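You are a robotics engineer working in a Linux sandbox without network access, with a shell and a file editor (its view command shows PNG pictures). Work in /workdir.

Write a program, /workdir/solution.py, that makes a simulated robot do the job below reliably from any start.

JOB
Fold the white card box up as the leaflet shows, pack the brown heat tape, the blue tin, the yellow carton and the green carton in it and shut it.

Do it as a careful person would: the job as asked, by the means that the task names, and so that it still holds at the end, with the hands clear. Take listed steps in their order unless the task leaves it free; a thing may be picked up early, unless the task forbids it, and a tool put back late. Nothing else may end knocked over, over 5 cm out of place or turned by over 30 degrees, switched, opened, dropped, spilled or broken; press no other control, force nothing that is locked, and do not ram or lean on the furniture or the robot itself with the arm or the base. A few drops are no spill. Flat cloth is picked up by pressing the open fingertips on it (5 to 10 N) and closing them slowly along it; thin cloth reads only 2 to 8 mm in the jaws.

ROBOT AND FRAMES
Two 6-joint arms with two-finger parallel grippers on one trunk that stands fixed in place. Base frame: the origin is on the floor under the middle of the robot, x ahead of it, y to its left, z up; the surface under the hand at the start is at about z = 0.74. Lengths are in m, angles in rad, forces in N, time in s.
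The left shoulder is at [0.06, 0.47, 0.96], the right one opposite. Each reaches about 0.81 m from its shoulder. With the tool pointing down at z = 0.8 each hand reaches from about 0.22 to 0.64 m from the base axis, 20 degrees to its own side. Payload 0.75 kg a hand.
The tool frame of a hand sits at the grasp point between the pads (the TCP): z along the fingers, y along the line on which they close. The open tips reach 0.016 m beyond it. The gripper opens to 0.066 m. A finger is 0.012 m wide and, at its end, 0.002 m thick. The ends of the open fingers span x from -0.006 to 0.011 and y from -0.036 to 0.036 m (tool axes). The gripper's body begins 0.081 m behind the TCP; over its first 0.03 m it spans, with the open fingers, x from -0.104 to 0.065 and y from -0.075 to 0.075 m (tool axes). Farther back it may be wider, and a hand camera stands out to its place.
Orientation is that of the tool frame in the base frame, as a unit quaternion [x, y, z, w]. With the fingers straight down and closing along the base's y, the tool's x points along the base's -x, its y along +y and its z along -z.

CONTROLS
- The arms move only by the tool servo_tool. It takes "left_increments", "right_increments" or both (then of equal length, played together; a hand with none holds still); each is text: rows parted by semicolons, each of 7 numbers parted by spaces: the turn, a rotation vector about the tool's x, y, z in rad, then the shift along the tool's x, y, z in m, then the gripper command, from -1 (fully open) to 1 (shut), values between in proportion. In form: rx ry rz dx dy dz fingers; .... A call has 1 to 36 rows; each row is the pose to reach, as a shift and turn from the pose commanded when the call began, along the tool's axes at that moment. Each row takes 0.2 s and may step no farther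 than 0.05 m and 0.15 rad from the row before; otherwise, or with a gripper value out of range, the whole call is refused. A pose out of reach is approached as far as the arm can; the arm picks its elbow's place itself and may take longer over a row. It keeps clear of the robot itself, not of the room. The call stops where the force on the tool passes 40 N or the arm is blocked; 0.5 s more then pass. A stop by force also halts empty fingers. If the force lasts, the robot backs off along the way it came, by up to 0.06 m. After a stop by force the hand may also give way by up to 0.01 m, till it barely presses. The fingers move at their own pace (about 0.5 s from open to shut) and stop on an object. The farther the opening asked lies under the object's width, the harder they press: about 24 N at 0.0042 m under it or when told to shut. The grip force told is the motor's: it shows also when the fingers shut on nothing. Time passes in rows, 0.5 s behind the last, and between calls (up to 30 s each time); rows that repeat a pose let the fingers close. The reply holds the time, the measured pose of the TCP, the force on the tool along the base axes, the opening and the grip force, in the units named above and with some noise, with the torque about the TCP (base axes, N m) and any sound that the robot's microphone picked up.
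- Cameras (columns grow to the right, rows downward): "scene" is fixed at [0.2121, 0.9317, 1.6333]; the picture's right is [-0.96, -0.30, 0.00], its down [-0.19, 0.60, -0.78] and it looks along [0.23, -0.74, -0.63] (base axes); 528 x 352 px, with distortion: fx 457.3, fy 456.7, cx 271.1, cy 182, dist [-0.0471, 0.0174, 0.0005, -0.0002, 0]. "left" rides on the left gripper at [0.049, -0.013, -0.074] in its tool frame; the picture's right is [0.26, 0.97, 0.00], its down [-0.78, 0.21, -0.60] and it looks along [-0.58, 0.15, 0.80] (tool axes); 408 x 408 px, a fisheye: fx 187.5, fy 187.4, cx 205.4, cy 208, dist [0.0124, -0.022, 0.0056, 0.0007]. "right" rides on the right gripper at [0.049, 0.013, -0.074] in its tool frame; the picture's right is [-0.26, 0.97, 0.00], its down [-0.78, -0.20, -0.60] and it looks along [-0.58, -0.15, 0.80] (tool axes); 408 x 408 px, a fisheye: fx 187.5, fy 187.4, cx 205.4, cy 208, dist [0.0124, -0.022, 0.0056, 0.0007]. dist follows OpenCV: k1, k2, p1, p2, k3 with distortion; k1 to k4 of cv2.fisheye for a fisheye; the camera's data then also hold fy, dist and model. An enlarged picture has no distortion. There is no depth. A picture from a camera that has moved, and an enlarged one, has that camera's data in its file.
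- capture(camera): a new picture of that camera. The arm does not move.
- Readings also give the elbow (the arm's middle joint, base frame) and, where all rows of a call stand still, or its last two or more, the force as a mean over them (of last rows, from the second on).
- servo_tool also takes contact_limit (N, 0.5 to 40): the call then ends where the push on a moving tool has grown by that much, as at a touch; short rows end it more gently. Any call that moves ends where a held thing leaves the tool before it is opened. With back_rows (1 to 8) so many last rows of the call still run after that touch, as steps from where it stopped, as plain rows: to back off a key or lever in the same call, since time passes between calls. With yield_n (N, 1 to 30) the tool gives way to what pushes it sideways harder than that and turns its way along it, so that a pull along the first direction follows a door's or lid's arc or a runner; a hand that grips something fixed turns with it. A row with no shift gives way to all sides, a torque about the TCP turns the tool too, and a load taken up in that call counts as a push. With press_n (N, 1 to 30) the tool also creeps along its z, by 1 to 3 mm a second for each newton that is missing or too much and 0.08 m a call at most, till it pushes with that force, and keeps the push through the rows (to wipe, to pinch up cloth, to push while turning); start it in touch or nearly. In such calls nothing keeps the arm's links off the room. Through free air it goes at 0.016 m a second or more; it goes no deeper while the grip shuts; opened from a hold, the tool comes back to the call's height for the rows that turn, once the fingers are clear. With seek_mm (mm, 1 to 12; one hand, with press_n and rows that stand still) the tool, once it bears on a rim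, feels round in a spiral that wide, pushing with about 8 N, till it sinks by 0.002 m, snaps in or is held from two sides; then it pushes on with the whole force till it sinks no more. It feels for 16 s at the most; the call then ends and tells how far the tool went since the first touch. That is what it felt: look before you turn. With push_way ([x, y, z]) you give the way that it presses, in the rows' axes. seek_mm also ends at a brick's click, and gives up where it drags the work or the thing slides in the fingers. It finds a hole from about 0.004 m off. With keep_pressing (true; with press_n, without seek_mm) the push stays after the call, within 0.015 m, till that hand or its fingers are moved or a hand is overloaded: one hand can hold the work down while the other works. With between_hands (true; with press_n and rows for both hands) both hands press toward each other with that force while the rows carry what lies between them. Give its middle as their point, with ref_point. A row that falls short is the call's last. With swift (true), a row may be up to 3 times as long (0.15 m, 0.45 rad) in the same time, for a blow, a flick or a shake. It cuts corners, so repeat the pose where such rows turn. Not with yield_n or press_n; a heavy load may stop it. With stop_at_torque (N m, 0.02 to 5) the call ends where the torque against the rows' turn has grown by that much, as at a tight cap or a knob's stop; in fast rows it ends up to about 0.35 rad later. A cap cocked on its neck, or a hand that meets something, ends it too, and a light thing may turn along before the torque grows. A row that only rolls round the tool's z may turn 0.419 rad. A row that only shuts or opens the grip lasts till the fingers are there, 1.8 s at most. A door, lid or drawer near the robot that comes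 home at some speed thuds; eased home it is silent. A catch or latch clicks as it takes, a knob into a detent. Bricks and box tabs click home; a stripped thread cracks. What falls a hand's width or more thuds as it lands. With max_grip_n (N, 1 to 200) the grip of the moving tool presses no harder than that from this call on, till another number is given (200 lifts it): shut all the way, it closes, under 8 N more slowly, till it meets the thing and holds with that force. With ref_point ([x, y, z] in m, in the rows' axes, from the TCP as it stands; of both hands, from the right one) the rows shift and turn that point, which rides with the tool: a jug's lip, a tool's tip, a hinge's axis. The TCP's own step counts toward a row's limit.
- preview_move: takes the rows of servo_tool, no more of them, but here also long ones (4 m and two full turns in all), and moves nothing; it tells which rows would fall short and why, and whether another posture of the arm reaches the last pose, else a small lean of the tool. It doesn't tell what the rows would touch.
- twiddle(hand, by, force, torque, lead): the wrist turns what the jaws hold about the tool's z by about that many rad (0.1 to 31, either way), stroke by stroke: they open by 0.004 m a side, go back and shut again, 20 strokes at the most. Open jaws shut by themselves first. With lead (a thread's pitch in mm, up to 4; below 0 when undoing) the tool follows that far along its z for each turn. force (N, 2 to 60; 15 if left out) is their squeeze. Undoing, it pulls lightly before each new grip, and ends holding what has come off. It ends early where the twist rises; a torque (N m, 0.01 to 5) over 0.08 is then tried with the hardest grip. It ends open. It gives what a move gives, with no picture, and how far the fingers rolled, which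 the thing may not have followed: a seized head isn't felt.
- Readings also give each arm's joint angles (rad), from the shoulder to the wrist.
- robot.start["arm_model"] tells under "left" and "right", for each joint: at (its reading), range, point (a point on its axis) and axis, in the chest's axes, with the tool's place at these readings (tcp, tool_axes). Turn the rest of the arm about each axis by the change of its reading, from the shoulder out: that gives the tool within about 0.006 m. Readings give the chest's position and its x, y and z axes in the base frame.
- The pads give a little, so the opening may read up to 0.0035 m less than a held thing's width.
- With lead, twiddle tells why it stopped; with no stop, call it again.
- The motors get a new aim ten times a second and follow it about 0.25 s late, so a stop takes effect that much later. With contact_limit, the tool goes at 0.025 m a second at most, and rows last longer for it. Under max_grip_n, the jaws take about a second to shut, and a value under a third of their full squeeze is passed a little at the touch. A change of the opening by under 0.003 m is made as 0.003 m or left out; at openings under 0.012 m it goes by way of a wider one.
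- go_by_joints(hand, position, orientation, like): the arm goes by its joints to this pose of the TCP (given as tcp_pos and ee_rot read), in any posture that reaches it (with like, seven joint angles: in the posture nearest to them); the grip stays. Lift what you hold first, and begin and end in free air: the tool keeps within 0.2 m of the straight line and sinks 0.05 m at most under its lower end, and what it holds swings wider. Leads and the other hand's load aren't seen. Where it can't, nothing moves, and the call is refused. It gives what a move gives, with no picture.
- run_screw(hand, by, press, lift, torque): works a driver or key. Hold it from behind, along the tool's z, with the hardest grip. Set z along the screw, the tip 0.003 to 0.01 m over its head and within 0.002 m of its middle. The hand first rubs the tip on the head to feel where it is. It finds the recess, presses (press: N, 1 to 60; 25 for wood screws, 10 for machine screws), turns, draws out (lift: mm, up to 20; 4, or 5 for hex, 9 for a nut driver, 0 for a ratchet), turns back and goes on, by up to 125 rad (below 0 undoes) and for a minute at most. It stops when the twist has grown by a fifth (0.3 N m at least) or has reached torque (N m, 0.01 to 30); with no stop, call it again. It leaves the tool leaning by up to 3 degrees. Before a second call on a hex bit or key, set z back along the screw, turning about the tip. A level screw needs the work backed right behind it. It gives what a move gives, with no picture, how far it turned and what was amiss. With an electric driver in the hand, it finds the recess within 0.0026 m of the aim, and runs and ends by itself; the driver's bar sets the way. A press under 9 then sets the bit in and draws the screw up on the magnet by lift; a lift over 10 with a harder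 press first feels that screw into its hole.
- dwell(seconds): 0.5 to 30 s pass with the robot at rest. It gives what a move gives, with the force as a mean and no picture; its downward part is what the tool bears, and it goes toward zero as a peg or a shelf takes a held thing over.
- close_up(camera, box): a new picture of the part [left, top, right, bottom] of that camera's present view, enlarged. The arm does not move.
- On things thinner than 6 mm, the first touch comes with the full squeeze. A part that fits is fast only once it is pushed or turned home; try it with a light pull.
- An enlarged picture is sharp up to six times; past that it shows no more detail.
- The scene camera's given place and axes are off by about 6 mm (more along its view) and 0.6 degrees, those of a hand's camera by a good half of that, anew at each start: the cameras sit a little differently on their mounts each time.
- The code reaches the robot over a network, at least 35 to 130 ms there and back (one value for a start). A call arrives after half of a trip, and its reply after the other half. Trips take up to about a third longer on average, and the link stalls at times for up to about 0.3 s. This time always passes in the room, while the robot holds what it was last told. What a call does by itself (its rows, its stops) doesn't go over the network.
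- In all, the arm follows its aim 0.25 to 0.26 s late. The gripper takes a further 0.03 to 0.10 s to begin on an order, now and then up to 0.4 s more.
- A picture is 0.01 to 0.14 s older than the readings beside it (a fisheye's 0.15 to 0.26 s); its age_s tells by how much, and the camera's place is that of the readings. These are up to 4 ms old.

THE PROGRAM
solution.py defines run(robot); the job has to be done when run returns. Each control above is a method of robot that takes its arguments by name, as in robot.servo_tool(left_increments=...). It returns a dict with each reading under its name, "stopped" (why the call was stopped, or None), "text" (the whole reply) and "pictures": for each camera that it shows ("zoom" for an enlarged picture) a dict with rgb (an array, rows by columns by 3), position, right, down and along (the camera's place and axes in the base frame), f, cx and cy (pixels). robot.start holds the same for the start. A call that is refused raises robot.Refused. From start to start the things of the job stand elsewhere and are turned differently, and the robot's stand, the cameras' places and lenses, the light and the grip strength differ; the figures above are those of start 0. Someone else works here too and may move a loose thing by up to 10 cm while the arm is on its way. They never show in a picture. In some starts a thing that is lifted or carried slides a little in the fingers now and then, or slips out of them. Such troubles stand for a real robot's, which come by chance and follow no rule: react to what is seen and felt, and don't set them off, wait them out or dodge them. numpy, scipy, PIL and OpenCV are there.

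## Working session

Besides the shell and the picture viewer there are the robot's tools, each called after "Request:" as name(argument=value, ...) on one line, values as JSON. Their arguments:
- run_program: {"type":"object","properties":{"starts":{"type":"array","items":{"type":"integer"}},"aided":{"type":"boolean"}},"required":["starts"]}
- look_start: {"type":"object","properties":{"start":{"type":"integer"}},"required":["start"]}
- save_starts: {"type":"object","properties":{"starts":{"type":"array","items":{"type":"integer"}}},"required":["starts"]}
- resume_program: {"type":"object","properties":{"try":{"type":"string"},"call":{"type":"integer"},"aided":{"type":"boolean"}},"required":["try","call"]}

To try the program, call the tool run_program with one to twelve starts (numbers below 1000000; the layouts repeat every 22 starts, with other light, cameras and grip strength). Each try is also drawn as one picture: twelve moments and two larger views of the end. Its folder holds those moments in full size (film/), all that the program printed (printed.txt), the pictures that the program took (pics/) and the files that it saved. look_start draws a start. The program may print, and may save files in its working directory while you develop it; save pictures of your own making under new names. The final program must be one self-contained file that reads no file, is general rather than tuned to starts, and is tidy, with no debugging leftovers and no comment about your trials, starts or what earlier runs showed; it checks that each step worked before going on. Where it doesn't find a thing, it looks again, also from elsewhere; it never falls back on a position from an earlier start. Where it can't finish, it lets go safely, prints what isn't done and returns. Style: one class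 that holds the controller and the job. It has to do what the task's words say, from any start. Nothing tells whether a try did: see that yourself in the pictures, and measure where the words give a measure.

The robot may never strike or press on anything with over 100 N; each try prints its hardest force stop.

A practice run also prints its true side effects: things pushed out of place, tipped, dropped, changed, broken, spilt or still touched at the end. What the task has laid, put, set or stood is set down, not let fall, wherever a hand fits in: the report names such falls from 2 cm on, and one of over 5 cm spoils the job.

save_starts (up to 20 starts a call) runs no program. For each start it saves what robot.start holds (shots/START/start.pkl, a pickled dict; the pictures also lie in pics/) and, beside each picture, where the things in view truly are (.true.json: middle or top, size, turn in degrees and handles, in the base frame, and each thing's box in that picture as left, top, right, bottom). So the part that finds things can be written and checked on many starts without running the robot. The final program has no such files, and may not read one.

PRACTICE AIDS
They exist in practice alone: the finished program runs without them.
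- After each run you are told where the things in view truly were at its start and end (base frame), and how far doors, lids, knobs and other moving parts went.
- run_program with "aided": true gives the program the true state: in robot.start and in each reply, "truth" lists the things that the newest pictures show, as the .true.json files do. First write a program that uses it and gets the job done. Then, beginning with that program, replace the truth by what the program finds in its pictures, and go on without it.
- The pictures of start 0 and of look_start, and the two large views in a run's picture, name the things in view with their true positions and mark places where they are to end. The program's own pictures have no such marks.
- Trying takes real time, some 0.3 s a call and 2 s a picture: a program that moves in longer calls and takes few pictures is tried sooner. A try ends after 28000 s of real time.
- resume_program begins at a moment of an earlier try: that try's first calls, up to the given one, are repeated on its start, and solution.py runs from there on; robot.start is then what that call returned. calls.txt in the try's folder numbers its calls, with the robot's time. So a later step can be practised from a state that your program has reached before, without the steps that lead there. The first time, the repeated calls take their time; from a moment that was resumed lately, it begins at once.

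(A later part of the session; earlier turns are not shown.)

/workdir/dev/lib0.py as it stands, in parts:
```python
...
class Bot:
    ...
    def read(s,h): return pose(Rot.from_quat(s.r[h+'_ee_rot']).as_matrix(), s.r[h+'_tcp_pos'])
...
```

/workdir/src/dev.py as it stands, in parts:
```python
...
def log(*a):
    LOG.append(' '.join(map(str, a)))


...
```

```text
start 4: the program ran to its end; ended at 355 s after 174 calls; force stops 0; side effects: none; picture: runs/068_start4/film.png
truly, at the start (base frame, m): white card box middle [0.348, 0.102, 0.741], turned 172.0 degrees; brown heat tape middle [0.591, 0.277, 0.748], turned 94.0 degrees; white card box inside top [0.348, 0.1, 0.743], turned 172.0 degrees; blue tin middle [0.525, -0.137, 0.748], turned 83.0 degrees; yellow carton middle [0.534, 0.057, 0.748], turned 42.0 degrees; green carton middle [0.511, -0.023, 0.748], turned -4.0 degrees; white card box lid flap middle [0.312, -0.153, 0.741], turned to 0.0 degrees (shut 90.0, open 0.0); white card box lid middle [0.324, -0.073, 0.741], turned to 0.0 degrees (shut 90.0, open 0.0); white card box left lid wing middle [0.414, -0.088, 0.741], turned to 0.0 degrees (shut 90.0, open 0.0); brass thumb nut middle [0.275, -0.263, 0.773], turned -90.0 degrees; white card box right lid wing middle [0.233, -0.062, 0.741], turned to 0.0 degrees (shut 90.0, open 0.0); white card box back wall middle [0.336, 0.012, 0.741], turned to -0.0 degrees (shut 90.0, open 0.0); white card box left back ear middle [0.435, -0.001, 0.741], turned to 0.0 degrees (shut 90.0, open 0.0); white card box right back ear middle [0.236, 0.027, 0.741], turned to 0.0 degrees (shut 90.0, open 0.0); white card box inner wall middle [0.367, 0.236, 0.741], turned to 0.0 degrees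 (shut 90.0, open 0.0); white card box wall top middle [0.364, 0.214, 0.741], turned to 0.0 degrees (shut 90.0, open 0.0)
truly, at the end (base frame, m): white card box middle [0.328, 0.056, 0.742], turned -172.0 degrees; brown heat tape middle [0.591, 0.277, 0.748], turned 94.0 degrees; white card box inside top [0.329, 0.055, 0.743], turned -172.0 degrees; blue tin middle [0.525, -0.137, 0.748], turned 83.0 degrees; yellow carton middle [0.534, 0.057, 0.748], turned 42.0 degrees; green carton middle [0.539, -0.023, 0.748], turned -4.0 degrees; white card box left side middle [0.428, 0.071, 0.742], turned to 0.5 degrees (shut 90.0, open 0.0); white card box left front ear middle [0.415, 0.162, 0.742], turned to 0.7 degrees (shut 90.0, open 0.0); white card box front wall middle [0.315, 0.146, 0.742], turned to 0.4 degrees (shut 90.0, open 0.0); white card box wall top middle [0.312, 0.168, 0.742], turned to -0.0 degrees (shut 90.0, open 0.0); foam ring middle [0.393, -0.385, 0.768], turned -90.0 degrees; white card box left back ear middle [0.44, -0.018, 0.742], turned to 0.4 degrees (shut 90.0, open 0.0); white card box inner wall middle [0.309, 0.19, 0.742], turned to -0.0 degrees (shut 90.0, open 0.0); foam ring middle [0.317, -0.385, 0.768], turned -90.0 degrees; large sealer lid middle [0.406, -0.385, 0.752], turned to 180.0 degrees (shut 0.0, open 180.0); large vacuum sealer middle [0.303, -0.385, 0.758], turned -90.0 degrees
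truly, parts that move: white card box lid flap turns from 90 (shut) to 0 (open) degrees: 0 at the start, 0 to 0.3 on the way, 0.3 at the end; white card box lid turns from 90 (shut) to 0 (open) degrees: 0 at the start, -0.1 to 0 on the way, -0 at the end; white card box left lid wing turns from 90 (shut) to 0 (open) degrees: 0 at the start, 0 to 0.4 on the way, 0.4 at the end; white card box right lid wing turns from 90 (shut) to 0 (open) degrees: 0 at the start, 0 to 0.3 on the way, 0.3 at the end; white card box back wall turns from 90 (shut) to 0 (open) degrees: -0 at the start, -0 to 0.2 on the way, -0 at the end; white card box left back ear turns from 90 (shut) to 0 (open) degrees: 0 at the start, 0 to 0.4 on the way, 0.4 at the end; white card box right back ear turns from 90 (shut) to 0 (open) degrees: 0 at the start, -27.5 to 0.1 on the way, -11.6 at the end; white card box inner wall turns from 90 (shut) to 0 (open) degrees: 0 at the start, 0 to 0 on the way, -0 at the end
FAIL stage 1 Trouble('lifting the side+ panel did not work')

start 8: the program ran to its end; ended at 629 s after 324 calls; force stops 0; side effects: none; picture: runs/068_start8/film.png
truly, at the start (base frame, m): white card box middle [0.435, 0.117, 0.741], turned 156.0 degrees; brown heat tape middle [0.598, 0.202, 0.748], turned -114.0 degrees; white card box inside top [0.435, 0.116, 0.743], turned 156.0 degrees; blue tin middle [0.609, 0.037, 0.748], turned 74.0 degrees; yellow carton middle [0.551, -0.046, 0.748], turned -96.0 degrees; green carton middle [0.657, -0.188, 0.748], turned -66.0 degrees; white card box right side middle [0.343, 0.159, 0.741], turned to 0.0 degrees (shut 90.0, open 0.0); white card box right back ear middle [0.307, 0.076, 0.741], turned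 to 0.0 degrees (shut 90.0, open 0.0); white card box right front ear middle [0.381, 0.242, 0.741], turned to 0.0 degrees (shut 90.0, open 0.0); white card box lid flap middle [0.33, -0.117, 0.741], turned to 0.0 degrees (shut 90.0, open 0.0); white card box back wall middle [0.398, 0.035, 0.741], turned to -0.0 degrees (shut 90.0, open 0.0); white card box lid middle [0.363, -0.043, 0.741], turned to 0.0 degrees (shut 90.0, open 0.0); brass thumb nut middle [0.325, -0.313, 0.773], turned -90.0 degrees; white card box right lid wing middle [0.279, -0.008, 0.741], turned to 0.0 degrees (shut 90.0, open 0.0); white card box front wall middle [0.473, 0.2, 0.741], turned to -0.0 degrees (shut 90.0, open 0.0); white card box left lid wing middle [0.445, -0.083, 0.741], turned to 0.0 degrees (shut 90.0, open 0.0)
truly, at the end (base frame, m): white card box middle [0.399, 0.046, 0.742], turned 177.0 degrees; brown heat tape middle [0.598, 0.202, 0.748], turned -114.0 degrees; white card box inside top [0.399, 0.044, 0.743], turned 177.0 degrees; blue tin middle [0.609, 0.037, 0.748], turned 74.0 degrees; yellow carton middle [0.551, -0.046, 0.748], turned -96.0 degrees; green carton middle [0.657, -0.188, 0.748], turned -66.0 degrees; white card box inner wall middle [0.406, 0.18, 0.746], turned to 0.9 degrees (shut 90.0, open 0.0); white card box wall top middle [0.405, 0.159, 0.742], turned to 10.3 degrees (shut 90.0, open 0.0); white card box front wall middle [0.403, 0.136, 0.742], turned to -0.0 degrees (shut 90.0, open 0.0); white card box right front ear middle [0.316, 0.142, 0.76], turned to -11.5 degrees (shut 90.0, open 0.0); white card box left front ear middle [0.494, 0.131, 0.76], turned to -21.5 degrees (shut 90.0, open 0.0); brass thumb nut middle [0.325, -0.313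, 0.773], turned -90.0 degrees; foam ring middle [0.367, -0.435, 0.768], turned -90.0 degrees; white card box right side middle [0.315, 0.05, 0.761], turned to 84.7 degrees (shut 90.0, open 0.0); white card box left side middle [0.481, 0.042, 0.761], turned to 87.5 degrees (shut 90.0, open 0.0); large vacuum sealer middle [0.353, -0.435, 0.758], turned -90.0 degrees
truly, parts that move: white card box right side turns from 90 (shut) to 0 (open) degrees: 0 at the start, 0 to 145.9 on the way, 84.7 at the end; white card box right back ear turns from 90 (shut) to 0 (open) degrees: 0 at the start, -27.8 to 0.4 on the way, -11.5 at the end; white card box right front ear turns from 90 (shut) to 0 (open) degrees: 0 at the start, -27.9 to 0 on the way, -11.5 at the end; white card box lid flap turns from 90 (shut) to 0 (open) degrees: 0 at the start, 0 to 0.3 on the way, 0.3 at the end; white card box back wall turns from 90 (shut) to 0 (open) degrees: -0 at the start, -0.3 to 0.4 on the way, -0 at the end; white card box lid turns from 90 (shut) to 0 (open) degrees: 0 at the start, -0.3 to 0 on the way, 0 at the end; white card box right lid wing turns from 90 (shut) to 0 (open) degrees: 0 at the start, 0 to 0.5 on the way, 0.5 at the end; white card box front wall turns from 90 (shut) to 0 (open) degrees: -0 at the start, -1.4 to 0.5 on the way, -0 at the end
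lifting the side+ panel: the left hand cannot reach a place
lifting the inner panel: the box is not where it was
lifting the inner panel: the left hand cannot reach a place
FAIL stage 1 Trouble('lifting the inner panel did not work')

start 13: the program ran to its end; ended at 883 s after 478 calls; force stops 3, the hardest at 40 N; side effects: none; picture: runs/068_start13/film.png
truly, at the start (base frame, m): white card box middle [0.352, 0.128, 0.741], turned 172.0 degrees; brown heat tape middle [0.521, 0.224, 0.748], turned 13.0 degrees; white card box inside top [0.352, 0.126, 0.743], turned 172.0 degrees; blue tin middle [0.553, 0.105, 0.748], turned -129.0 degrees; yellow carton middle [0.51, -0.017, 0.748], turned 174.0 degrees; green carton middle [0.525, -0.091, 0.748], turned -91.0 degrees; white card box lid flap middle [0.318, -0.127, 0.741], turned to 0.0 degrees (shut 90.0, open 0.0); white card box lid middle [0.328, -0.047, 0.741], turned to 0.0 degrees (shut 90.0, open 0.0); white card box left lid wing middle [0.418, -0.061, 0.741], turned to 0.0 degrees (shut 90.0, open 0.0); white card box right lid wing middle [0.238, -0.037, 0.741], turned to 0.0 degrees (shut 90.0, open 0.0); brass thumb nut middle [0.275, -0.313, 0.773], turned -90.0 degrees; white card box back wall middle [0.34, 0.038, 0.741], turned to -0.0 degrees (shut 90.0, open 0.0); white card box left back ear middle [0.44, 0.025, 0.741], turned to 0.0 degrees (shut 90.0, open 0.0); white card box right back ear middle [0.241, 0.053, 0.741], turned to 0.0 degrees (shut 90.0, open 0.0); white card box front wall middle [0.365, 0.218, 0.741], turned to -0.0 degrees (shut 90.0, open 0.0); white card box wall top middle [0.368, 0.24, 0.741], turned to 0.0 degrees (shut 90.0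, open 0.0)
truly, at the end (base frame, m): white card box middle [0.43, 0.142, 0.742], turned -177.0 degrees; brown heat tape middle [0.535, 0.225, 0.748], turned 10.0 degrees; white card box inside top [0.43, 0.141, 0.743], turned -177.0 degrees; blue tin middle [0.565, 0.102, 0.748], turned -129.0 degrees; yellow carton middle [0.578, -0.013, 0.748], turned 179.0 degrees; green carton middle [0.57, -0.082, 0.748], turned -97.0 degrees; white card box right lid wing middle [0.35, -0.041, 0.742], turned to 1.5 degrees (shut 90.0, open 0.0); white card box lid middle [0.44, -0.034, 0.741], turned to 0.0 degrees (shut 90.0, open 0.0); white card box lid flap middle [0.445, -0.114, 0.742], turned to 0.6 degrees (shut 90.0, open 0.0); folded pink t-shirt middle [0.402, 0.399, 0.771], turned -86.0 degrees; white card box right back ear middle [0.341, 0.052, 0.761], turned to -39.0 degrees (shut 90.0, open 0.0); folded grey t-shirt middle [0.403, 0.406, 0.75], turned -88.0 degrees; white card box back wall middle [0.435, 0.052, 0.742], turned to -0.0 degrees (shut 90.0, open 0.0); white card box left lid wing middle [0.531, -0.031, 0.742], turned to 0.6 degrees (shut 90.0, open 0.0); white card box inner wall middle [0.423, 0.277, 0.746], turned to 5.6 degrees (shut 90.0, open 0.0); white card box right side middle [0.35, 0.138, 0.761], turned to 92.8 degrees (shut 90.0, open 0.0)
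truly, parts that move: white card box lid flap turns from 90 (shut) to 0 (open) degrees: 0 at the start, 0 to 0.6 on the way, 0.6 at the end; white card box lid turns from 90 (shut) to 0 (open) degrees: 0 at the start, -0.5 to 0.1 on the way, 0 at the end; white card box left lid wing turns from 90 (shut) to 0 (open) degrees: 0 at the start, 0 to 0.7 on the way, 0.6 at the end; white card box right lid wing turns from 90 (shut) to 0 (open) degrees: 0 at the start, 0 to 2 on the way, 1.5 at the end; white card box back wall turns from 90 (shut) to 0 (open) degrees: -0 at the start, -0.2 to 0.5 on the way, -0 at the end; white card box left back ear turns from 90 (shut) to 0 (open) degrees: 0 at the start, -31.7 to 0.7 on the way, -13.7 at the end; white card box right back ear turns from 90 (shut) to 0 (open) degrees: 0 at the start, -72.9 to 0.6 on the way, -39 at the end; white card box front wall turns from 90 (shut) to 0 (open) degrees: -0 at the start, -0.3 to 0.5 on the way, 0.3 at the end
lifting the side- panel: stopped in row 1 (left hand): the force on the tool passed its limit at 40 N (the readings are from after the stop); the commanded pose is now the measured one
lifting the side- panel: a move fell short
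folding the side- panel: stopped in row 4 (left hand): the force on the tool passed its limit at 40 N (the readings are from after the stop); the commanded pose is now the measured one
lifting the inner panel: stopped in row 15 (left hand): the force on the tool passed its limit at 40 N (the readings are from after the stop); the commanded pose is now the measured one
FAIL stage 1 Trouble('lifting the wing- panel did not work')

start 18: the program ran to its end; ended at 382 s after 183 calls; force stops 0; side effects: none; picture: runs/068_start18/film.png
truly, at the start (base frame, m): white card box middle [0.318, 0.023, 0.741], turned -174.0 degrees; brown heat tape middle [0.543, 0.113, 0.748], turned 85.0 degrees; white card box inside top [0.318, 0.021, 0.743], turned -174.0 degrees; blue tin middle [0.547, -0.08, 0.748], turned -9.0 degrees; yellow carton middle [0.498, 0.007, 0.748], turned 21.0 degrees; green carton middle [0.493, -0.179, 0.748], turned 95.0 degrees; white card box lid middle [0.337, -0.152, 0.741], turned to 0.0 degrees (shut 90.0, open 0.0); white card box back wall middle [0.328, -0.067, 0.741], turned to -0.0 degrees (shut 90.0, open 0.0); white card box right lid wing middle [0.247, -0.165, 0.741], turned to 0.0 degrees (shut 90.0, open 0.0); white card box lid flap middle [0.346, -0.233, 0.741], turned to 0.0 degrees (shut 90.0, open 0.0); white card box left lid wing middle [0.428, -0.145, 0.741], turned to 0.0 degrees (shut 90.0, open 0.0); white card box right back ear middle [0.228, -0.077, 0.741], turned to 0.0 degrees (shut 90.0, open 0.0); white card box front wall middle [0.308, 0.113, 0.741], turned to -0.0 degrees (shut 90.0, open 0.0); white card box wall top middle [0.306, 0.135, 0.741], turned to 0.0 degrees (shut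 90.0, open 0.0); white card box right front ear middle [0.208, 0.103, 0.741], turned to 0.0 degrees (shut 90.0, open 0.0); white card box inner wall middle [0.304, 0.157, 0.741], turned to 0.0 degrees (shut 90.0, open 0.0)
truly, at the end (base frame, m): white card box middle [0.318, 0.053, 0.742], turned -168.0 degrees; brown heat tape middle [0.543, 0.113, 0.748], turned 85.0 degrees; white card box inside top [0.319, 0.052, 0.743], turned -168.0 degrees; blue tin middle [0.547, -0.08, 0.748], turned -9.0 degrees; yellow carton middle [0.541, 0.008, 0.748], turned 21.0 degrees; green carton middle [0.518, -0.181, 0.748], turned 95.0 degrees; white card box left side middle [0.417, 0.075, 0.742], turned to 0.4 degrees (shut 90.0, open 0.0); white card box left front ear middle [0.397, 0.164, 0.742], turned to 0.5 degrees (shut 90.0, open 0.0); white card box front wall middle [0.299, 0.142, 0.742], turned to 0.6 degrees (shut 90.0, open 0.0); white card box wall top middle [0.294, 0.164, 0.742], turned to -0.0 degrees (shut 90.0, open 0.0); white card box left back ear middle [0.435, -0.013, 0.742], turned to 0.6 degrees (shut 90.0, open 0.0); white card box inner wall middle [0.29, 0.186, 0.742], turned to -0.0 degrees (shut 90.0, open 0.0); foam ring middle [0.343, -0.435, 0.768], turned -90.0 degrees; large sealer lid middle [0.356, -0.435, 0.752], turned to 180.0 degrees (shut 0.0, open 180.0); white card box back wall middle [0.337, -0.035, 0.742], turned to -0.0 degrees (shut 90.0, open 0.0); new heater bar middle [0.453, -0.435, 0.746], turned -90.0 degrees
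truly, parts that move: white card box lid turns from 90 (shut) to 0 (open) degrees: 0 at the start, 0 to 0.1 on the way, -0 at the end; white card box back wall turns from 90 (shut) to 0 (open) degrees: -0 at the start, -0 to 0.2 on the way, -0 at the end; white card box right lid wing turns from 90 (shut) to 0 (open) degrees: 0 at the start, 0 to 0.3 on the way, 0.3 at the end; white card box lid flap turns from 90 (shut) to 0 (open) degrees: 0 at the start, 0 to 0.2 on the way, 0.2 at the end; white card box left lid wing turns from 90 (shut) to 0 (open) degrees: 0 at the start, 0 to 0.3 on the way, 0.3 at the end; white card box right back ear turns from 90 (shut) to 0 (open) degrees: 0 at the start, -27.8 to 0.3 on the way, -11.8 at the end; white card box front wall turns from 90 (shut) to 0 (open) degrees: -0 at the start, -0 to 0.7 on the way, 0.6 at the end; white card box wall top turns from 90 (shut) to 0 (open) degrees: 0 at the start, 0 to 0 on the way, -0 at the end
FAIL stage 1 Trouble('lifting the side+ panel did not work')

start 5: the program ran to its end; ended at 404 s after 195 calls; force stops 0; side effects: none; picture: runs/068_start5/film.png
truly, at the start (base frame, m): white card box middle [0.387, 0.117, 0.741], turned 172.0 degrees; brown heat tape middle [0.576, 0.212, 0.748], turned -169.0 degrees; white card box inside top [0.387, 0.115, 0.743], turned 172.0 degrees; blue tin middle [0.576, 0.119, 0.748], turned -124.0 degrees; yellow carton middle [0.582, -0.018, 0.748], turned -59.0 degrees; green carton middle [0.568, -0.123, 0.748], turned -132.0 degrees; white card box lid middle [0.363, -0.058, 0.741], turned to 0.0 degrees (shut 90.0, open 0.0); white card box right lid wing middle [0.272, -0.048, 0.741], turned to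 0.0 degrees (shut 90.0, open 0.0); white card box lid flap middle [0.352, -0.138, 0.741], turned to 0.0 degrees (shut 90.0, open 0.0); white card box back wall middle [0.374, 0.027, 0.741], turned to -0.0 degrees (shut 90.0, open 0.0); white card box left lid wing middle [0.453, -0.073, 0.741], turned to 0.0 degrees (shut 90.0, open 0.0); white card box right back ear middle [0.275, 0.042, 0.741], turned to 0.0 degrees (shut 90.0, open 0.0); white card box left back ear middle [0.474, 0.014, 0.741], turned to 0.0 degrees (shut 90.0, open 0.0); white card box right side middle [0.287, 0.131, 0.741], turned to 0.0 degrees (shut 90.0, open 0.0); white card box left side middle [0.487, 0.103, 0.741], turned to 0.0 degrees (shut 90.0, open 0.0); white card box right front ear middle [0.3, 0.222, 0.741], turned to 0.0 degrees (shut 90.0, open 0.0)
truly, at the end (base frame, m): white card box middle [0.36, 0.074, 0.742], turned -177.0 degrees; brown heat tape middle [0.576, 0.212, 0.748], turned -169.0 degrees; white card box inside top [0.36, 0.072, 0.743], turned -177.0 degrees; blue tin middle [0.576, 0.119, 0.748], turned -124.0 degrees; yellow carton middle [0.582, -0.018, 0.748], turned -59.0 degrees; green carton middle [0.568, -0.123, 0.748], turned -132.0 degrees; white card box left side middle [0.461, 0.079, 0.742], turned to 0.1 degrees (shut 90.0, open 0.0); white card box left front ear middle [0.455, 0.171, 0.742], turned to 1.0 degrees (shut 90.0, open 0.0); white card box front wall middle [0.355, 0.164, 0.742], turned to 0.7 degrees (shut 90.0, open 0.0); brass thumb nut middle [0.325, -0.313, 0.773], turned -90.0 degrees; white card box wall top middle [0.354, 0.187, 0.742], turned to 0.1 degrees (shut 90.0, open 0.0); white card box left back ear middle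 [0.465, -0.011, 0.742], turned to 0.1 degrees (shut 90.0, open 0.0); white card box inner wall middle [0.353, 0.209, 0.742], turned to 0.0 degrees (shut 90.0, open 0.0); foam ring middle [0.367, -0.435, 0.768], turned -90.0 degrees; white card box back wall middle [0.365, -0.017, 0.742], turned to 0.0 degrees (shut 90.0, open 0.0); large vacuum sealer middle [0.353, -0.435, 0.758], turned -90.0 degrees
truly, parts that move: white card box lid turns from 90 (shut) to 0 (open) degrees: 0 at the start, 0 to 0.2 on the way, -0 at the end; white card box right lid wing turns from 90 (shut) to 0 (open) degrees: 0 at the start, 0 to 0.1 on the way, 0.1 at the end; white card box lid flap turns from 90 (shut) to 0 (open) degrees: 0 at the start, 0 to 0.2 on the way, 0.2 at the end; white card box back wall turns from 90 (shut) to 0 (open) degrees: -0 at the start, -1.1 to 0.2 on the way, 0 at the end; white card box left lid wing turns from 90 (shut) to 0 (open) degrees: 0 at the start, 0 to 0.1 on the way, 0.1 at the end; white card box right back ear turns from 90 (shut) to 0 (open) degrees: 0 at the start, -40.1 to 0.3 on the way, -18.2 at the end; white card box left back ear turns from 90 (shut) to 0 (open) degrees: 0 at the start, 0 to 0.2 on the way, 0.1 at the end; white card box right side turns from 90 (shut) to 0 (open) degrees: 0 at the start, 0 to 149.3 on the way, 87.9 at the end
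FAIL stage 1 Trouble('lifting the side+ panel did not work')

start 6: the program ran to its end; ended at 330 s after 156 calls; force stops 0; side effects: none; picture: runs/068_start6/film.png
truly, at the start (base frame, m): white card box middle [0.339, 0.055, 0.741], turned 175.0 degrees; brown heat tape middle [0.485, 0.256, 0.748], turned -96.0 degrees; white card box inside top [0.338, 0.053, 0.743], turned 175.0 degrees; blue tin middle [0.569, 0.033, 0.748], turned -19.0 degrees; yellow carton middle [0.556, 0.141, 0.748], turned 67.0 degrees; green carton middle [0.559, -0.07, 0.748], turned -173.0 degrees; white card box inner wall middle [0.351, 0.19, 0.741], turned to 0.0 degrees (shut 90.0, open 0.0); white card box wall top middle [0.349, 0.168, 0.741], turned to 0.0 degrees (shut 90.0, open 0.0); white card box front wall middle [0.347, 0.146, 0.741], turned to -0.0 degrees (shut 90.0, open 0.0); white card box lid middle [0.322, -0.12, 0.741], turned to 0.0 degrees (shut 90.0, open 0.0); white card box back wall middle [0.33, -0.035, 0.741], turned to -0.0 degrees (shut 90.0, open 0.0); white card box left front ear middle [0.447, 0.137, 0.741], turned to 0.0 degrees (shut 90.0, open 0.0); white card box left lid wing middle [0.413, -0.131, 0.741], turned to 0.0 degrees (shut 90.0, open 0.0); white card box right front ear middle [0.247, 0.156, 0.741], turned to 0.0 degrees (shut 90.0, open 0.0); white card box left back ear middle [0.43, -0.044, 0.741], turned to 0.0 degrees (shut 90.0, open 0.0); white card box right lid wing middle [0.232, -0.114, 0.741], turned to 0.0 degrees (shut 90.0, open 0.0)
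truly, at the end (base frame, m): white card box middle [0.329, 0.061, 0.742], turned -173.0 degrees; brown heat tape middle [0.485, 0.256, 0.748], turned -96.0 degrees; white card box inside top [0.329, 0.059, 0.743], turned -173.0 degrees; blue tin middle [0.569, 0.033, 0.748], turned -19.0 degrees; yellow carton middle [0.556, 0.141, 0.748], turned 67.0 degrees; green carton middle [0.559, -0.07, 0.748], turned -173.0 degrees; white card box left side middle [0.429, 0.072, 0.742], turned to 0.7 degrees (shut 90.0, open 0.0); white card box left front ear middle [0.418, 0.163, 0.742], turned to 0.7 degrees (shut 90.0, open 0.0); white card box front wall middle [0.318, 0.151, 0.742], turned to 0.7 degrees (shut 90.0, open 0.0); white card box wall top middle [0.316, 0.173, 0.742], turned to -0.0 degrees (shut 90.0, open 0.0); foam ring middle [0.393, -0.385, 0.768], turned -90.0 degrees; white card box left back ear middle [0.439, -0.017, 0.742], turned to 0.5 degrees (shut 90.0, open 0.0); foam ring middle [0.317, -0.385, 0.768], turned -90.0 degrees; white card box inner wall middle [0.313, 0.195, 0.742], turned to -0.0 degrees (shut 90.0, open 0.0); large sealer lid middle [0.406, -0.385, 0.752], turned to 180.0 degrees (shut 0.0, open 180.0); large vacuum sealer middle [0.303, -0.385, 0.758], turned -90.0 degrees
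truly, parts that move: white card box inner wall turns from 90 (shut) to 0 (open) degrees: 0 at the start, 0 to 0 on the way, -0 at the end; white card box wall top turns from 90 (shut) to 0 (open) degrees: 0 at the start, 0 to 0 on the way, -0 at the end; white card box front wall turns from 90 (shut) to 0 (open) degrees: -0 at the start, -0 to 0.7 on the way, 0.7 at the end; white card box lid turns from 90 (shut) to 0 (open) degrees: 0 at the start, -0.2 to 0 on the way, -0.1 at the end; white card box back wall turns from 90 (shut) to 0 (open) degrees: -0 at the start, -0 to 0.2 on the way, 0 at the end; white card box left front ear turns from 90 (shut) to 0 (open) degrees: 0 at the start, 0 to 0.7 on the way, 0.7 at the end; white card box left lid wing turns from 90 (shut) to 0 (open) degrees: 0 at the start, 0 to 0.2 on the way, 0.2 at the end; white card box right front ear turns from 90 (shut) to 0 (open) degrees: 0 at the start, -27.9 to 0.1 on the way, -12.2 at the end
FAIL stage 1 Trouble('lifting the side+ panel did not work')

start 9: the program ran to its end; ended at 355 s after 164 calls; force stops 0; side effects: none; picture: runs/068_start9/film.png
truly, at the start (base frame, m): white card box middle [0.397, 0.115, 0.741], turned -169.0 degrees; brown heat tape middle [0.556, 0.151, 0.748], turned -104.0 degrees; white card box inside top [0.397, 0.114, 0.743], turned -169.0 degrees; blue tin middle [0.597, 0.069, 0.748], turned -127.0 degrees; yellow carton middle [0.598, -0.036, 0.748], turned -75.0 degrees; green carton middle [0.618, -0.167, 0.748], turned -11.0 degrees; white card box right lid wing middle [0.342, -0.077, 0.741], turned to 0.0 degrees (shut 90.0, open 0.0); white card box front wall middle [0.38, 0.204, 0.741], turned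 to -0.0 degrees (shut 90.0, open 0.0); white card box wall top middle [0.375, 0.226, 0.741], turned to 0.0 degrees (shut 90.0, open 0.0); white card box inner wall middle [0.371, 0.248, 0.741], turned to 0.0 degrees (shut 90.0, open 0.0); brass thumb nut middle [0.325, -0.313, 0.773], turned -90.0 degrees; white card box lid flap middle [0.446, -0.137, 0.741], turned to 0.0 degrees (shut 90.0, open 0.0); white card box right front ear middle [0.281, 0.186, 0.741], turned to 0.0 degrees (shut 90.0, open 0.0); white card box lid middle [0.43, -0.058, 0.741], turned to 0.0 degrees (shut 90.0, open 0.0); white card box left front ear middle [0.478, 0.224, 0.741], turned to 0.0 degrees (shut 90.0, open 0.0); white card box right back ear middle [0.316, 0.008, 0.741], turned to 0.0 degrees (shut 90.0, open 0.0)
truly, at the end (base frame, m): white card box middle [0.358, 0.06, 0.742], turned -173.0 degrees; brown heat tape middle [0.556, 0.151, 0.748], turned -104.0 degrees; white card box inside top [0.359, 0.058, 0.743], turned -173.0 degrees; blue tin middle [0.597, 0.069, 0.748], turned -127.0 degrees; yellow carton middle [0.598, -0.036, 0.748], turned -75.0 degrees; green carton middle [0.618, -0.167, 0.748], turned -11.0 degrees; white card box left side middle [0.458, 0.072, 0.742], turned to 0.0 degrees (shut 90.0, open 0.0); white card box left front ear middle [0.447, 0.163, 0.742], turned to 0.1 degrees (shut 90.0, open 0.0); white card box front wall middle [0.347, 0.15, 0.742], turned to 0.5 degrees (shut 90.0, open 0.0); brass thumb nut middle [0.325, -0.313, 0.773], turned -90.0 degrees; white card box wall top middle [0.345, 0.172, 0.742], turned to -0.0 degrees (shut 90.0, open 0.0); white card box left back ear middle [0.469, -0.018, 0.742], turned to 0.4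 degrees (shut 90.0, open 0.0); white card box inner wall middle [0.342, 0.194, 0.742], turned to -0.0 degrees (shut 90.0, open 0.0); foam ring middle [0.367, -0.435, 0.768], turned -90.0 degrees; foam ring middle [0.443, -0.435, 0.768], turned -90.0 degrees; large vacuum sealer middle [0.353, -0.435, 0.758], turned -90.0 degrees
truly, parts that move: white card box right lid wing turns from 90 (shut) to 0 (open) degrees: 0 at the start, 0 to 0.5 on the way, 0.5 at the end; white card box front wall turns from 90 (shut) to 0 (open) degrees: -0 at the start, -0 to 0.9 on the way, 0.5 at the end; white card box wall top turns from 90 (shut) to 0 (open) degrees: 0 at the start, 0 to 0 on the way, -0 at the end; white card box inner wall turns from 90 (shut) to 0 (open) degrees: 0 at the start, 0 to 0 on the way, -0 at the end; white card box lid flap turns from 90 (shut) to 0 (open) degrees: 0 at the start, 0 to 0.2 on the way, 0.2 at the end; white card box right front ear turns from 90 (shut) to 0 (open) degrees: 0 at the start, -34.7 to 0 on the way, -15.5 at the end; white card box lid turns from 90 (shut) to 0 (open) degrees: 0 at the start, -0.1 to 0 on the way, -0.1 at the end; white card box left front ear turns from 90 (shut) to 0 (open) degrees: 0 at the start, 0 to 0.1 on the way, 0.1 at the end
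FAIL stage 1 Trouble('lifting the side+ panel did not work')

start 10: the program ran to its end; ended at 468 s after 228 calls; force stops 1, the hardest at 40 N; side effects: none; picture: runs/068_start10/film.png
truly, at the start (base frame, m): white card box middle [0.394, 0.066, 0.741], turned 160.0 degrees; brown heat tape middle [0.608, 0.216, 0.748], turned -92.0 degrees; white card box inside top [0.393, 0.064, 0.743], turned 160.0 degrees; blue tin middle [0.611, 0.055, 0.748], turned -40.0 degrees; yellow carton middle [0.581, -0.036, 0.748], turned -8.0 degrees; green carton middle [0.598, -0.166, 0.748], turned 141.0 degrees; white card box lid middle [0.332, -0.1, 0.741], turned to 0.0 degrees (shut 90.0, open 0.0); white card box back wall middle [0.362, -0.019, 0.741], turned to -0.0 degrees (shut 90.0, open 0.0); white card box left lid wing middle [0.417, -0.134, 0.741], turned to 0.0 degrees (shut 90.0, open 0.0); white card box lid flap middle [0.304, -0.175, 0.741], turned to 0.0 degrees (shut 90.0, open 0.0); white card box right lid wing middle [0.246, -0.07, 0.741], turned to 0.0 degrees (shut 90.0, open 0.0); white card box left back ear middle [0.457, -0.054, 0.741], turned to 0.0 degrees (shut 90.0, open 0.0); white card box right back ear middle [0.269, 0.016, 0.741], turned to 0.0 degrees (shut 90.0, open 0.0); white card box right front ear middle [0.332, 0.187, 0.741], turned to 0.0 degrees (shut 90.0, open 0.0); brass thumb nut middle [0.325, -0.313, 0.773], turned -90.0 degrees; white card box wall top middle [0.434, 0.172, 0.741], turned to 0.0 degrees (shut 90.0, open 0.0)
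truly, at the end (base frame, m): white card box middle [0.384, 0.058, 0.742], turned 179.0 degrees; brown heat tape middle [0.608, 0.216, 0.748], turned -92.0 degrees; white card box inside top [0.384, 0.056, 0.743], turned 179.0 degrees; blue tin middle [0.611, 0.055, 0.748], turned -40.0 degrees; yellow carton middle [0.581, -0.036, 0.748], turned -8.0 degrees; green carton middle [0.598, -0.166, 0.748], turned 141.0 degrees; brass thumb nut middle [0.325, -0.313, 0.773], turned -90.0 degrees; folded pink t-shirt middle [0.451, 0.394, 0.771], turned -89.0 degrees; foam ring middle [0.367, -0.435, 0.768], turned -90.0 degrees; folded grey t-shirt middle [0.448, 0.397, 0.75], turned -91.0 degrees; large vacuum sealer middle [0.353, -0.435, 0.758], turned -90.0 degrees; foam ring middle [0.443, -0.435, 0.768], turned -90.0 degrees; large sealer lid middle [0.456, -0.435, 0.752], turned to 180.0 degrees (shut 0.0, open 180.0); white card box lid flap middle [0.381, -0.199, 0.742], turned to 0.3 degrees (shut 90.0, open 0.0); new heater bar middle [0.553, -0.435, 0.746], turned -90.0 degrees; white card box lid middle [0.382, -0.118, 0.742], turned to 0.0 degrees (shut 90.0, open 0.0)
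truly, parts that move: white card box lid turns from 90 (shut) to 0 (open) degrees: 0 at the start, -0.1 to 0.1 on the way, 0 at the end; white card box back wall turns from 90 (shut) to 0 (open) degrees: -0 at the start, -0.3 to 0.2 on the way, -0 at the end; white card box left lid wing turns from 90 (shut) to 0 (open) degrees: 0 at the start, 0 to 0.3 on the way, 0.3 at the end; white card box lid flap turns from 90 (shut) to 0 (open) degrees: 0 at the start, 0 to 0.3 on the way, 0.3 at the end; white card box right lid wing turns from 90 (shut) to 0 (open) degrees: 0 at the start, 0 to 0.4 on the way, 0.4 at the end; white card box left back ear turns from 90 (shut) to 0 (open) degrees: 0 at the start, 0 to 0.5 on the way, 0.5 at the end; white card box right back ear turns from 90 (shut) to 0 (open) degrees: 0 at the start, -39.7 to 0.2 on the way, -18.1 at the end; white card box right front ear turns from 90 (shut) to 0 (open) degrees: 0 at the start, -39.8 to 0 on the way, -18 at the end
lifting the side+ panel: a move fell short
lifting the side+ panel: stopped in row 8 (left hand): the force on the tool passed its limit at 40 N (the readings are from after the stop); the commanded pose is now the measured one
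lifting the side+ panel: a move fell short
lifting the side+ panel: a move fell short
lifting the side+ panel: a move fell short
FAIL stage 1 Trouble('lifting the side+ panel did not work')

start 11: the program ran to its end; ended at 633 s after 324 calls; force stops 0; side effects: none; picture: runs/068_start11/film.png
truly, at the start (base frame, m): white card box middle [0.39, 0.095, 0.741], turned 164.0 degrees; brown heat tape middle [0.578, 0.181, 0.748], turned 165.0 degrees; white card box inside top [0.389, 0.093, 0.743], turned 164.0 degrees; blue tin middle [0.586, 0.074, 0.748], turned -9.0 degrees; yellow carton middle [0.542, -0.022, 0.748], turned 124.0 degrees; green carton middle [0.523, -0.118, 0.748], turned -119.0 degrees; white card box right front ear middle [0.318, 0.21, 0.741], turned to 0.0 degrees (shut 90.0, open 0.0); white card box wall top middle [0.42, 0.204, 0.741], turned to 0.0 degrees (shut 90.0, open 0.0); white card box inner wall middle [0.426, 0.225, 0.741], turned to 0.0 degrees (shut 90.0, open 0.0); white card box front wall middle [0.414, 0.182, 0.741], turned to -0.0 degrees (shut 90.0, open 0.0); white card box right side middle [0.293, 0.122, 0.741], turned to 0.0 degrees (shut 90.0, open 0.0); white card box lid middle [0.342, -0.075, 0.741], turned to -0.0 degrees (shut 90.0, open 0.0); white card box lid flap middle [0.32, -0.153, 0.741], turned to 0.0 degrees (shut 90.0, open 0.0); white card box right lid wing middle [0.254, -0.053, 0.741], turned to 0.0 degrees (shut 90.0, open 0.0); folded pink t-shirt middle [0.451, 0.394, 0.771], turned -89.0 degrees; white card box left lid wing middle [0.429, -0.102, 0.741], turned to 0.0 degrees (shut 90.0, open 0.0)
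truly, at the end (base frame, m): white card box middle [0.385, 0.106, 0.742], turned -179.0 degrees; brown heat tape middle [0.578, 0.181, 0.748], turned 165.0 degrees; white card box inside top [0.385, 0.104, 0.743], turned -179.0 degrees; blue tin middle [0.586, 0.074, 0.748], turned -9.0 degrees; yellow carton middle [0.542, -0.022, 0.748], turned 124.0 degrees; green carton middle [0.532, -0.129, 0.748], turned -120.0 degrees; brass thumb nut middle [0.325, -0.313, 0.773], turned -90.0 degrees; folded pink t-shirt middle [0.451, 0.394, 0.771], turned -89.0 degrees; foam ring middle [0.367, -0.435, 0.768], turned -90.0 degrees; folded grey t-shirt middle [0.448, 0.397, 0.75], turned -91.0 degrees; large vacuum sealer middle [0.353, -0.435, 0.758], turned -90.0 degrees; foam ring middle [0.443, -0.435, 0.768], turned -90.0 degrees; large sealer lid middle [0.456, -0.435, 0.752], turned to 180.0 degrees (shut 0.0, open 180.0); white card box inner wall middle [0.383, 0.24, 0.747], turned to 14.1 degrees (shut 90.0, open 0.0); white card box lid flap middle [0.39, -0.141, 0.756], turned to 73.0 degrees (shut 90.0, open 0.0); white card box wall top middle [0.383, 0.219, 0.742], turned to 1.0 degrees (shut 90.0, open 0.0)
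truly, parts that move: white card box right front ear turns from 90 (shut) to 0 (open) degrees: 0 at the start, -28.2 to 0.1 on the way, -12.1 at the end; white card box wall top turns from 90 (shut) to 0 (open) degrees: 0 at the start, 0 to 10.6 on the way, 1 at the end; white card box inner wall turns from 90 (shut) to 0 (open) degrees: 0 at the start, -0.6 to 39.4 on the way, 14.1 at the end; white card box front wall turns from 90 (shut) to 0 (open) degrees: -0 at the start, -0.3 to 0.7 on the way, 0.1 at the end; white card box right side turns from 90 (shut) to 0 (open) degrees: 0 at the start, 0 to 146.5 on the way, 85 at the end; white card box lid turns from 90 (shut) to 0 (open) degrees: -0 at the start, -0.2 to 1.1 on the way, 0.1 at the end; white card box lid flap turns from 90 (shut) to 0 (open) degrees: 0 at the start, 0 to 136.1 on the way, 73 at the end; white card box right lid wing turns from 90 (shut) to 0 (open) degrees: 0 at the start, 0 to 172 on the way, 93.9 at the end
```

```bash
cd /workdir; cat > dev/t26.py <<'EOF'
"""lever strokes table from logs"""
import sys,re,glob
most=int(sys.argv[2]) if len(sys.argv)>2 else 3
rows={}
for d in sorted(glob.glob('/workdir/runs/%s*'%sys.argv[1])):
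    L=open(d+'/log.txt').read().split('\n'); cnt={}; true={}
    for k,l in enumerate(L):
        m=re.match(r"\s+felt (\S+) card (\S+) table (\S+) low (\S+) clear (\S+)(.*)",l)
        if not m: continue
        sk=re.search(r"skew': (?:np.int64\()?(\d)",m[6]); t='\n'.join(L[k+1:k+6])
        a=re.search(r'#(\d+) squeezed \w w (\S+)\((\S+)\)/(\d+)N miss \[(.*?)\] F \[(.*?)\]',t); b=re.search(r'top \w w (\S+)\((\S+)\)/(\d+)N miss \[(.*?)\] F \[(.*?)\]',t); c=re.search(r'stroke .*',t)
        if not(a and b and c): continue
        name=m[1]; r=re.findall(r'\| (%s) (?:\S+/T|~)?(-?\d+)'%('top|inner' if name=='top' else re.escape(name)),c[0])
        for n,v in r: true[n]=int(v)
        res=true.get(name,0)+(true.get('inner',0) if name=='top' else 0)
        cnt[name]=cnt.get(name,0)+1
        if cnt[name]<=most: rows.setdefault(name,[]).append('s%-2s #%-3s c%+.1f t%+.1f low %s cl %s sk %s | dw %.1f %2sN Fz %s | top dw %.1f %sN -> %d'%(d.split('start')[1],a[1],float(m[2]),float(m[3]),m[4],m[5],sk[1] if sk else '',float(a[3])-float(a[2]),a[4],a[6].split()[2],float(b[2])-float(b[1]),b[3],res))
for n,v in rows.items(): print(n); print('\n'.join(v))
EOF
python3 dev/t26.py 068 2
```

```text
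side-
s0  #50  c-1.0 t-0.7 low -2.4 cl 0.6 sk 4 | dw 0.1 14N Fz 19 | top dw 1.4 11N -> 14
s10 #50  c-0.6 t-0.7 low -2.3 cl 1.2 sk 0 | dw 2.6 14N Fz 20 | top dw 7.3 0N -> 3
s10 #59  c-0.6 t-0.6 low -3.4 cl 0.0 sk 0 | dw 1.7 15N Fz 22 | top dw 4.3 9N -> 16
s11 #53  c-0.3 t-0.5 low -3.0 cl 0.6 sk 0 | dw 1.9 16N Fz 23 | top dw 2.8 11N -> 14
s13 #66  c-0.9 t-0.7 low -2.5 cl 0.6 sk 4 | dw 8.2  1N Fz 26 | top dw 8.5 0N -> 0
s13 #75  c-0.8 t-0.7 low -2.6 cl 0.6 sk 4 | dw 7.5  1N Fz 27 | top dw 7.9 0N -> 0
s18 #69  c-0.9 t-1.0 low -2.8 cl 0.6 sk 0 | dw 2.5 15N Fz 20 | top dw 3.8 9N -> 14
s2  #50  c-1.1 t-1.2 low -2.2 cl 1.2 sk 4 | dw 1.9 15N Fz 20 | top dw 9.3 0N -> 0
s2  #59  c-1.1 t-1.2 low -3.5 cl 0.0 sk 0 | dw 3.0 15N Fz 20 | top dw 4.6 7N -> 14
s3  #69  c-0.8 t-0.8 low -2.2 cl 1.2 sk 4 | dw 0.7 16N Fz 23 | top dw 2.6 12N -> 14
s4  #51  c-0.5 t-0.8 low -3.6 cl 0.0 sk 4 | dw 3.9 16N Fz 20 | top dw 9.3 0N -> 7
s4  #60  c-0.7 t-0.6 low -2.7 cl 0.6 sk 4 | dw 1.1 15N Fz 21 | top dw 4.2 8N -> 18
s5  #42  c-1.1 t-1.1 low -3.3 cl 0.0 sk 4 | dw 2.5 13N Fz 19 | top dw 7.9 0N -> 0
s5  #51  c-1.3 t-1.1 low -1.9 cl 1.2 sk 4 | dw 2.2 14N Fz 19 | top dw 8.0 0N -> 0
s6  #42  c-1.1 t-0.7 low -2.9 cl 0.0 sk 0 | dw 1.9 15N Fz 21 | top dw 4.5 10N -> 13
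s8  #50  c-0.4 t-0.1 low -3.0 cl 0.0 sk 0 | dw 2.1 15N Fz 20 | top dw 4.8 10N -> 15
s9  #50  c-0.9 t-1.0 low -2.9 cl 0.6 sk 4 | dw 2.2 15N Fz 17 | top dw 4.3 11N -> 15
side+
s0  #98  c-1.3 t+0.7 low -0.4 cl 0.6 sk 0 | dw -1.2 14N Fz 27 | top dw 7.9 0N -> 0
s0  #107 c-1.2 t+0.6 low 0.0 cl 1.2 sk 4 | dw 4.3  8N Fz 27 | top dw 8.0 0N -> 0
s10 #100 c-0.6 t-0.6 low -2.7 cl 0.6 sk 4 | dw -0.6 14N Fz 19 | top dw 8.8 0N -> 0
s10 #109 c-0.8 t-0.8 low -2.2 cl 1.2 sk 0 | dw 0.2 14N Fz 23 | top dw 9.3 0N -> 0
s11 #82  c-0.5 t-0.6 low -2.2 cl 1.2 sk 4 | dw 1.0 14N Fz 20 | top dw 7.0 0N -> 0
s11 #91  c-0.6 t-0.4 low -2.5 cl 0.6 sk 4 | dw 1.0 14N Fz 21 | top dw 6.8 0N -> 0
s13 #205 c-1.0 t+1.1 low -1.0 cl 0.0 sk 0 | dw 5.9  6N Fz 25 | top dw 6.8 0N -> 0
s13 #214 c-1.0 t+1.1 low -1.0 cl 0.0 sk 4 | dw 5.1  8N Fz 25 | top dw 7.7 0N -> 0
s18 #98  c-1.1 t-1.0 low -2.6 cl 0.6 sk 4 | dw 1.9 14N Fz 22 | top dw 7.4 0N -> 0
s18 #107 c-0.9 t-1.1 low -2.3 cl 1.2 sk 4 | dw 0.9 14N Fz 23 | top dw 6.9 0N -> 0
s2  #100 c-1.2 t-1.5 low -3.0 cl 0.6 sk 4 | dw 1.0 13N Fz 22 | top dw 6.7 0N -> 0
s2  #109 c-1.2 t-1.4 low -2.9 cl 0.6 sk 0 | dw 0.7 15N Fz 21 | top dw 6.7 0N -> 0
s3  #98  c-1.1 t-1.3 low -3.0 cl 0.6 sk 4 | dw 1.0 16N Fz 20 | top dw 7.3 0N -> 0
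s3  #107 c-1.1 t-1.0 low -3.2 cl 0.0 sk 4 | dw 0.6 17N Fz 23 | top dw 6.8 0N -> 2
s4  #89  c-1.1 t-0.8 low -1.8 cl 1.2 sk 0 | dw 0.7 14N Fz 21 | top dw 6.4 0N -> 0
s4  #98  c-1.1 t-0.8 low -2.4 cl 0.6 sk 0 | dw 0.3 15N Fz 22 | top dw 7.0 0N -> 0
s5  #110 c-1.4 t-1.2 low -1.9 cl 1.2 sk 4 | dw -0.3 13N Fz 20 | top dw 7.9 0N -> 0
s5  #119 c-1.4 t-1.3 low -2.6 cl 0.6 sk 0 | dw 0.6 13N Fz 22 | top dw 8.1 0N -> 0
s6  #71  c-1.1 t-1.1 low -2.1 cl 1.2 sk 0 | dw 0.7 14N Fz 21 | top dw 7.5 0N -> 0
s6  #80  c-1.2 t-1.2 low -2.1 cl 1.2 sk 4 | dw 0.7 14N Fz 21 | top dw 6.7 0N -> 0
s8  #90  c-0.3 t+2.0 low 0.2 cl 1.2 sk 4 | dw 5.9  8N Fz 29 | top dw 7.6 0N -> 0
s8  #99  c-0.4 t+2.0 low -1.0 cl 0.0 sk 4 | dw 5.1  8N Fz 26 | top dw 7.3 0N -> 0
s9  #79  c-1.3 t-1.4 low -2.9 cl 0.6 sk 0 | dw 1.9 14N Fz 22 | top dw 6.3 0N -> 0
s9  #88  c-1.4 t-1.3 low -3.3 cl 0.0 sk 0 | dw 1.2 16N Fz 21 | top dw 6.3 0N -> 0
top
s0  #201 c-1.4 t-1.5 low -3.2 cl 0.0 sk 4 | dw 6.8  4N Fz 30 | top dw 5.7 4N -> 8
s11 #204 c-0.7 t-0.9 low -2.6 cl 0.6 sk 0 | dw 2.6 16N Fz 20 | top dw 3.7 8N -> 14
s13 #330 c-1.2 t-1.1 low -1.8 cl 1.2 sk 4 | dw 8.7  1N Fz 27 | top dw 9.3 0N -> 0
s13 #339 c-1.2 t-1.1 low -1.7 cl 1.2 sk 0 | dw 7.9  2N Fz 26 | top dw 8.5 0N -> 0
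s3  #196 c-1.0 t-0.9 low -2.4 cl 0.6 sk 4 | dw 1.6 14N Fz 20 | top dw 4.5 10N -> 14
s8  #203 c-0.8 t-1.0 low -3.2 cl 0.0 sk 0 | dw 8.3  1N Fz 29 | top dw 8.7 0N -> 0
s8  #212 c-0.7 t-0.9 low -2.0 cl 1.2 sk 4 | dw 7.9  2N Fz 27 | top dw 8.7 0N -> 1
wing-
s0  #231 c-0.7 t-0.4 low -2.9 cl 0.6 sk 0 | dw 7.5  1N Fz 29 | top dw 8.5 0N -> 0
s0  #240 c-0.3 t-0.1 low -3.6 cl 0.0 sk 4 | dw 6.9  3N Fz 29 | top dw 8.9 0N -> 0
s11 #234 c-0.6 t-0.4 low -2.4 cl 1.2 sk 4 | dw 2.1 15N Fz 25 | top dw 4.1 10N -> 16
s13 #393 c-1.0 t-1.1 low -2.8 cl 1.2 sk 4 | dw 6.4  5N Fz 26 | top dw 7.5 0N -> 2
s13 #402 c-1.4 t-1.0 low -2.9 cl 0.6 sk 0 | dw 7.2  1N Fz 26 | top dw 7.1 0N -> 2
s3  #218 c-0.6 t-0.4 low -2.4 cl 1.2 sk 4 | dw 2.0 16N Fz 18 | top dw 4.5 10N -> 16
wing+
s11 #262 c-0.6 t-0.4 low -2.5 cl 1.2 sk 0 | dw 1.1 14N Fz 20 | top dw 7.3 0N -> 4
s11 #271 c-0.7 t-0.6 low -3.3 cl 0.6 sk 4 | dw 1.3 15N Fz 25 | top dw 5.4 4N -> 18
s3  #246 c-1.0 t-1.2 low -4.3 cl 0.0 sk 0 | dw 7.0  2N Fz 19 | top dw 10.1 0N -> 0
s3  #255 c-1.2 t-1.1 low -3.8 cl 0.0 sk 0 | dw 2.3 16N Fz 20 | top dw 7.7 0N -> 4
flap
s11 #299 c-0.3 t-0.2 low -3.8 cl 0.0 sk 0 | dw 3.5 13N Fz 21 | top dw 3.1 11N -> 18
s3  #292 c-1.0 t-0.9 low -3.3 cl 0.6 sk 4 | dw 6.5  8N Fz 21 | top dw 8.9 0N -> 0
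s3  #301 c-1.1 t-0.9 low -3.0 cl 0.6 sk 0 | dw 2.8 14N Fz 21 | top dw 4.2 11N -> 18
```

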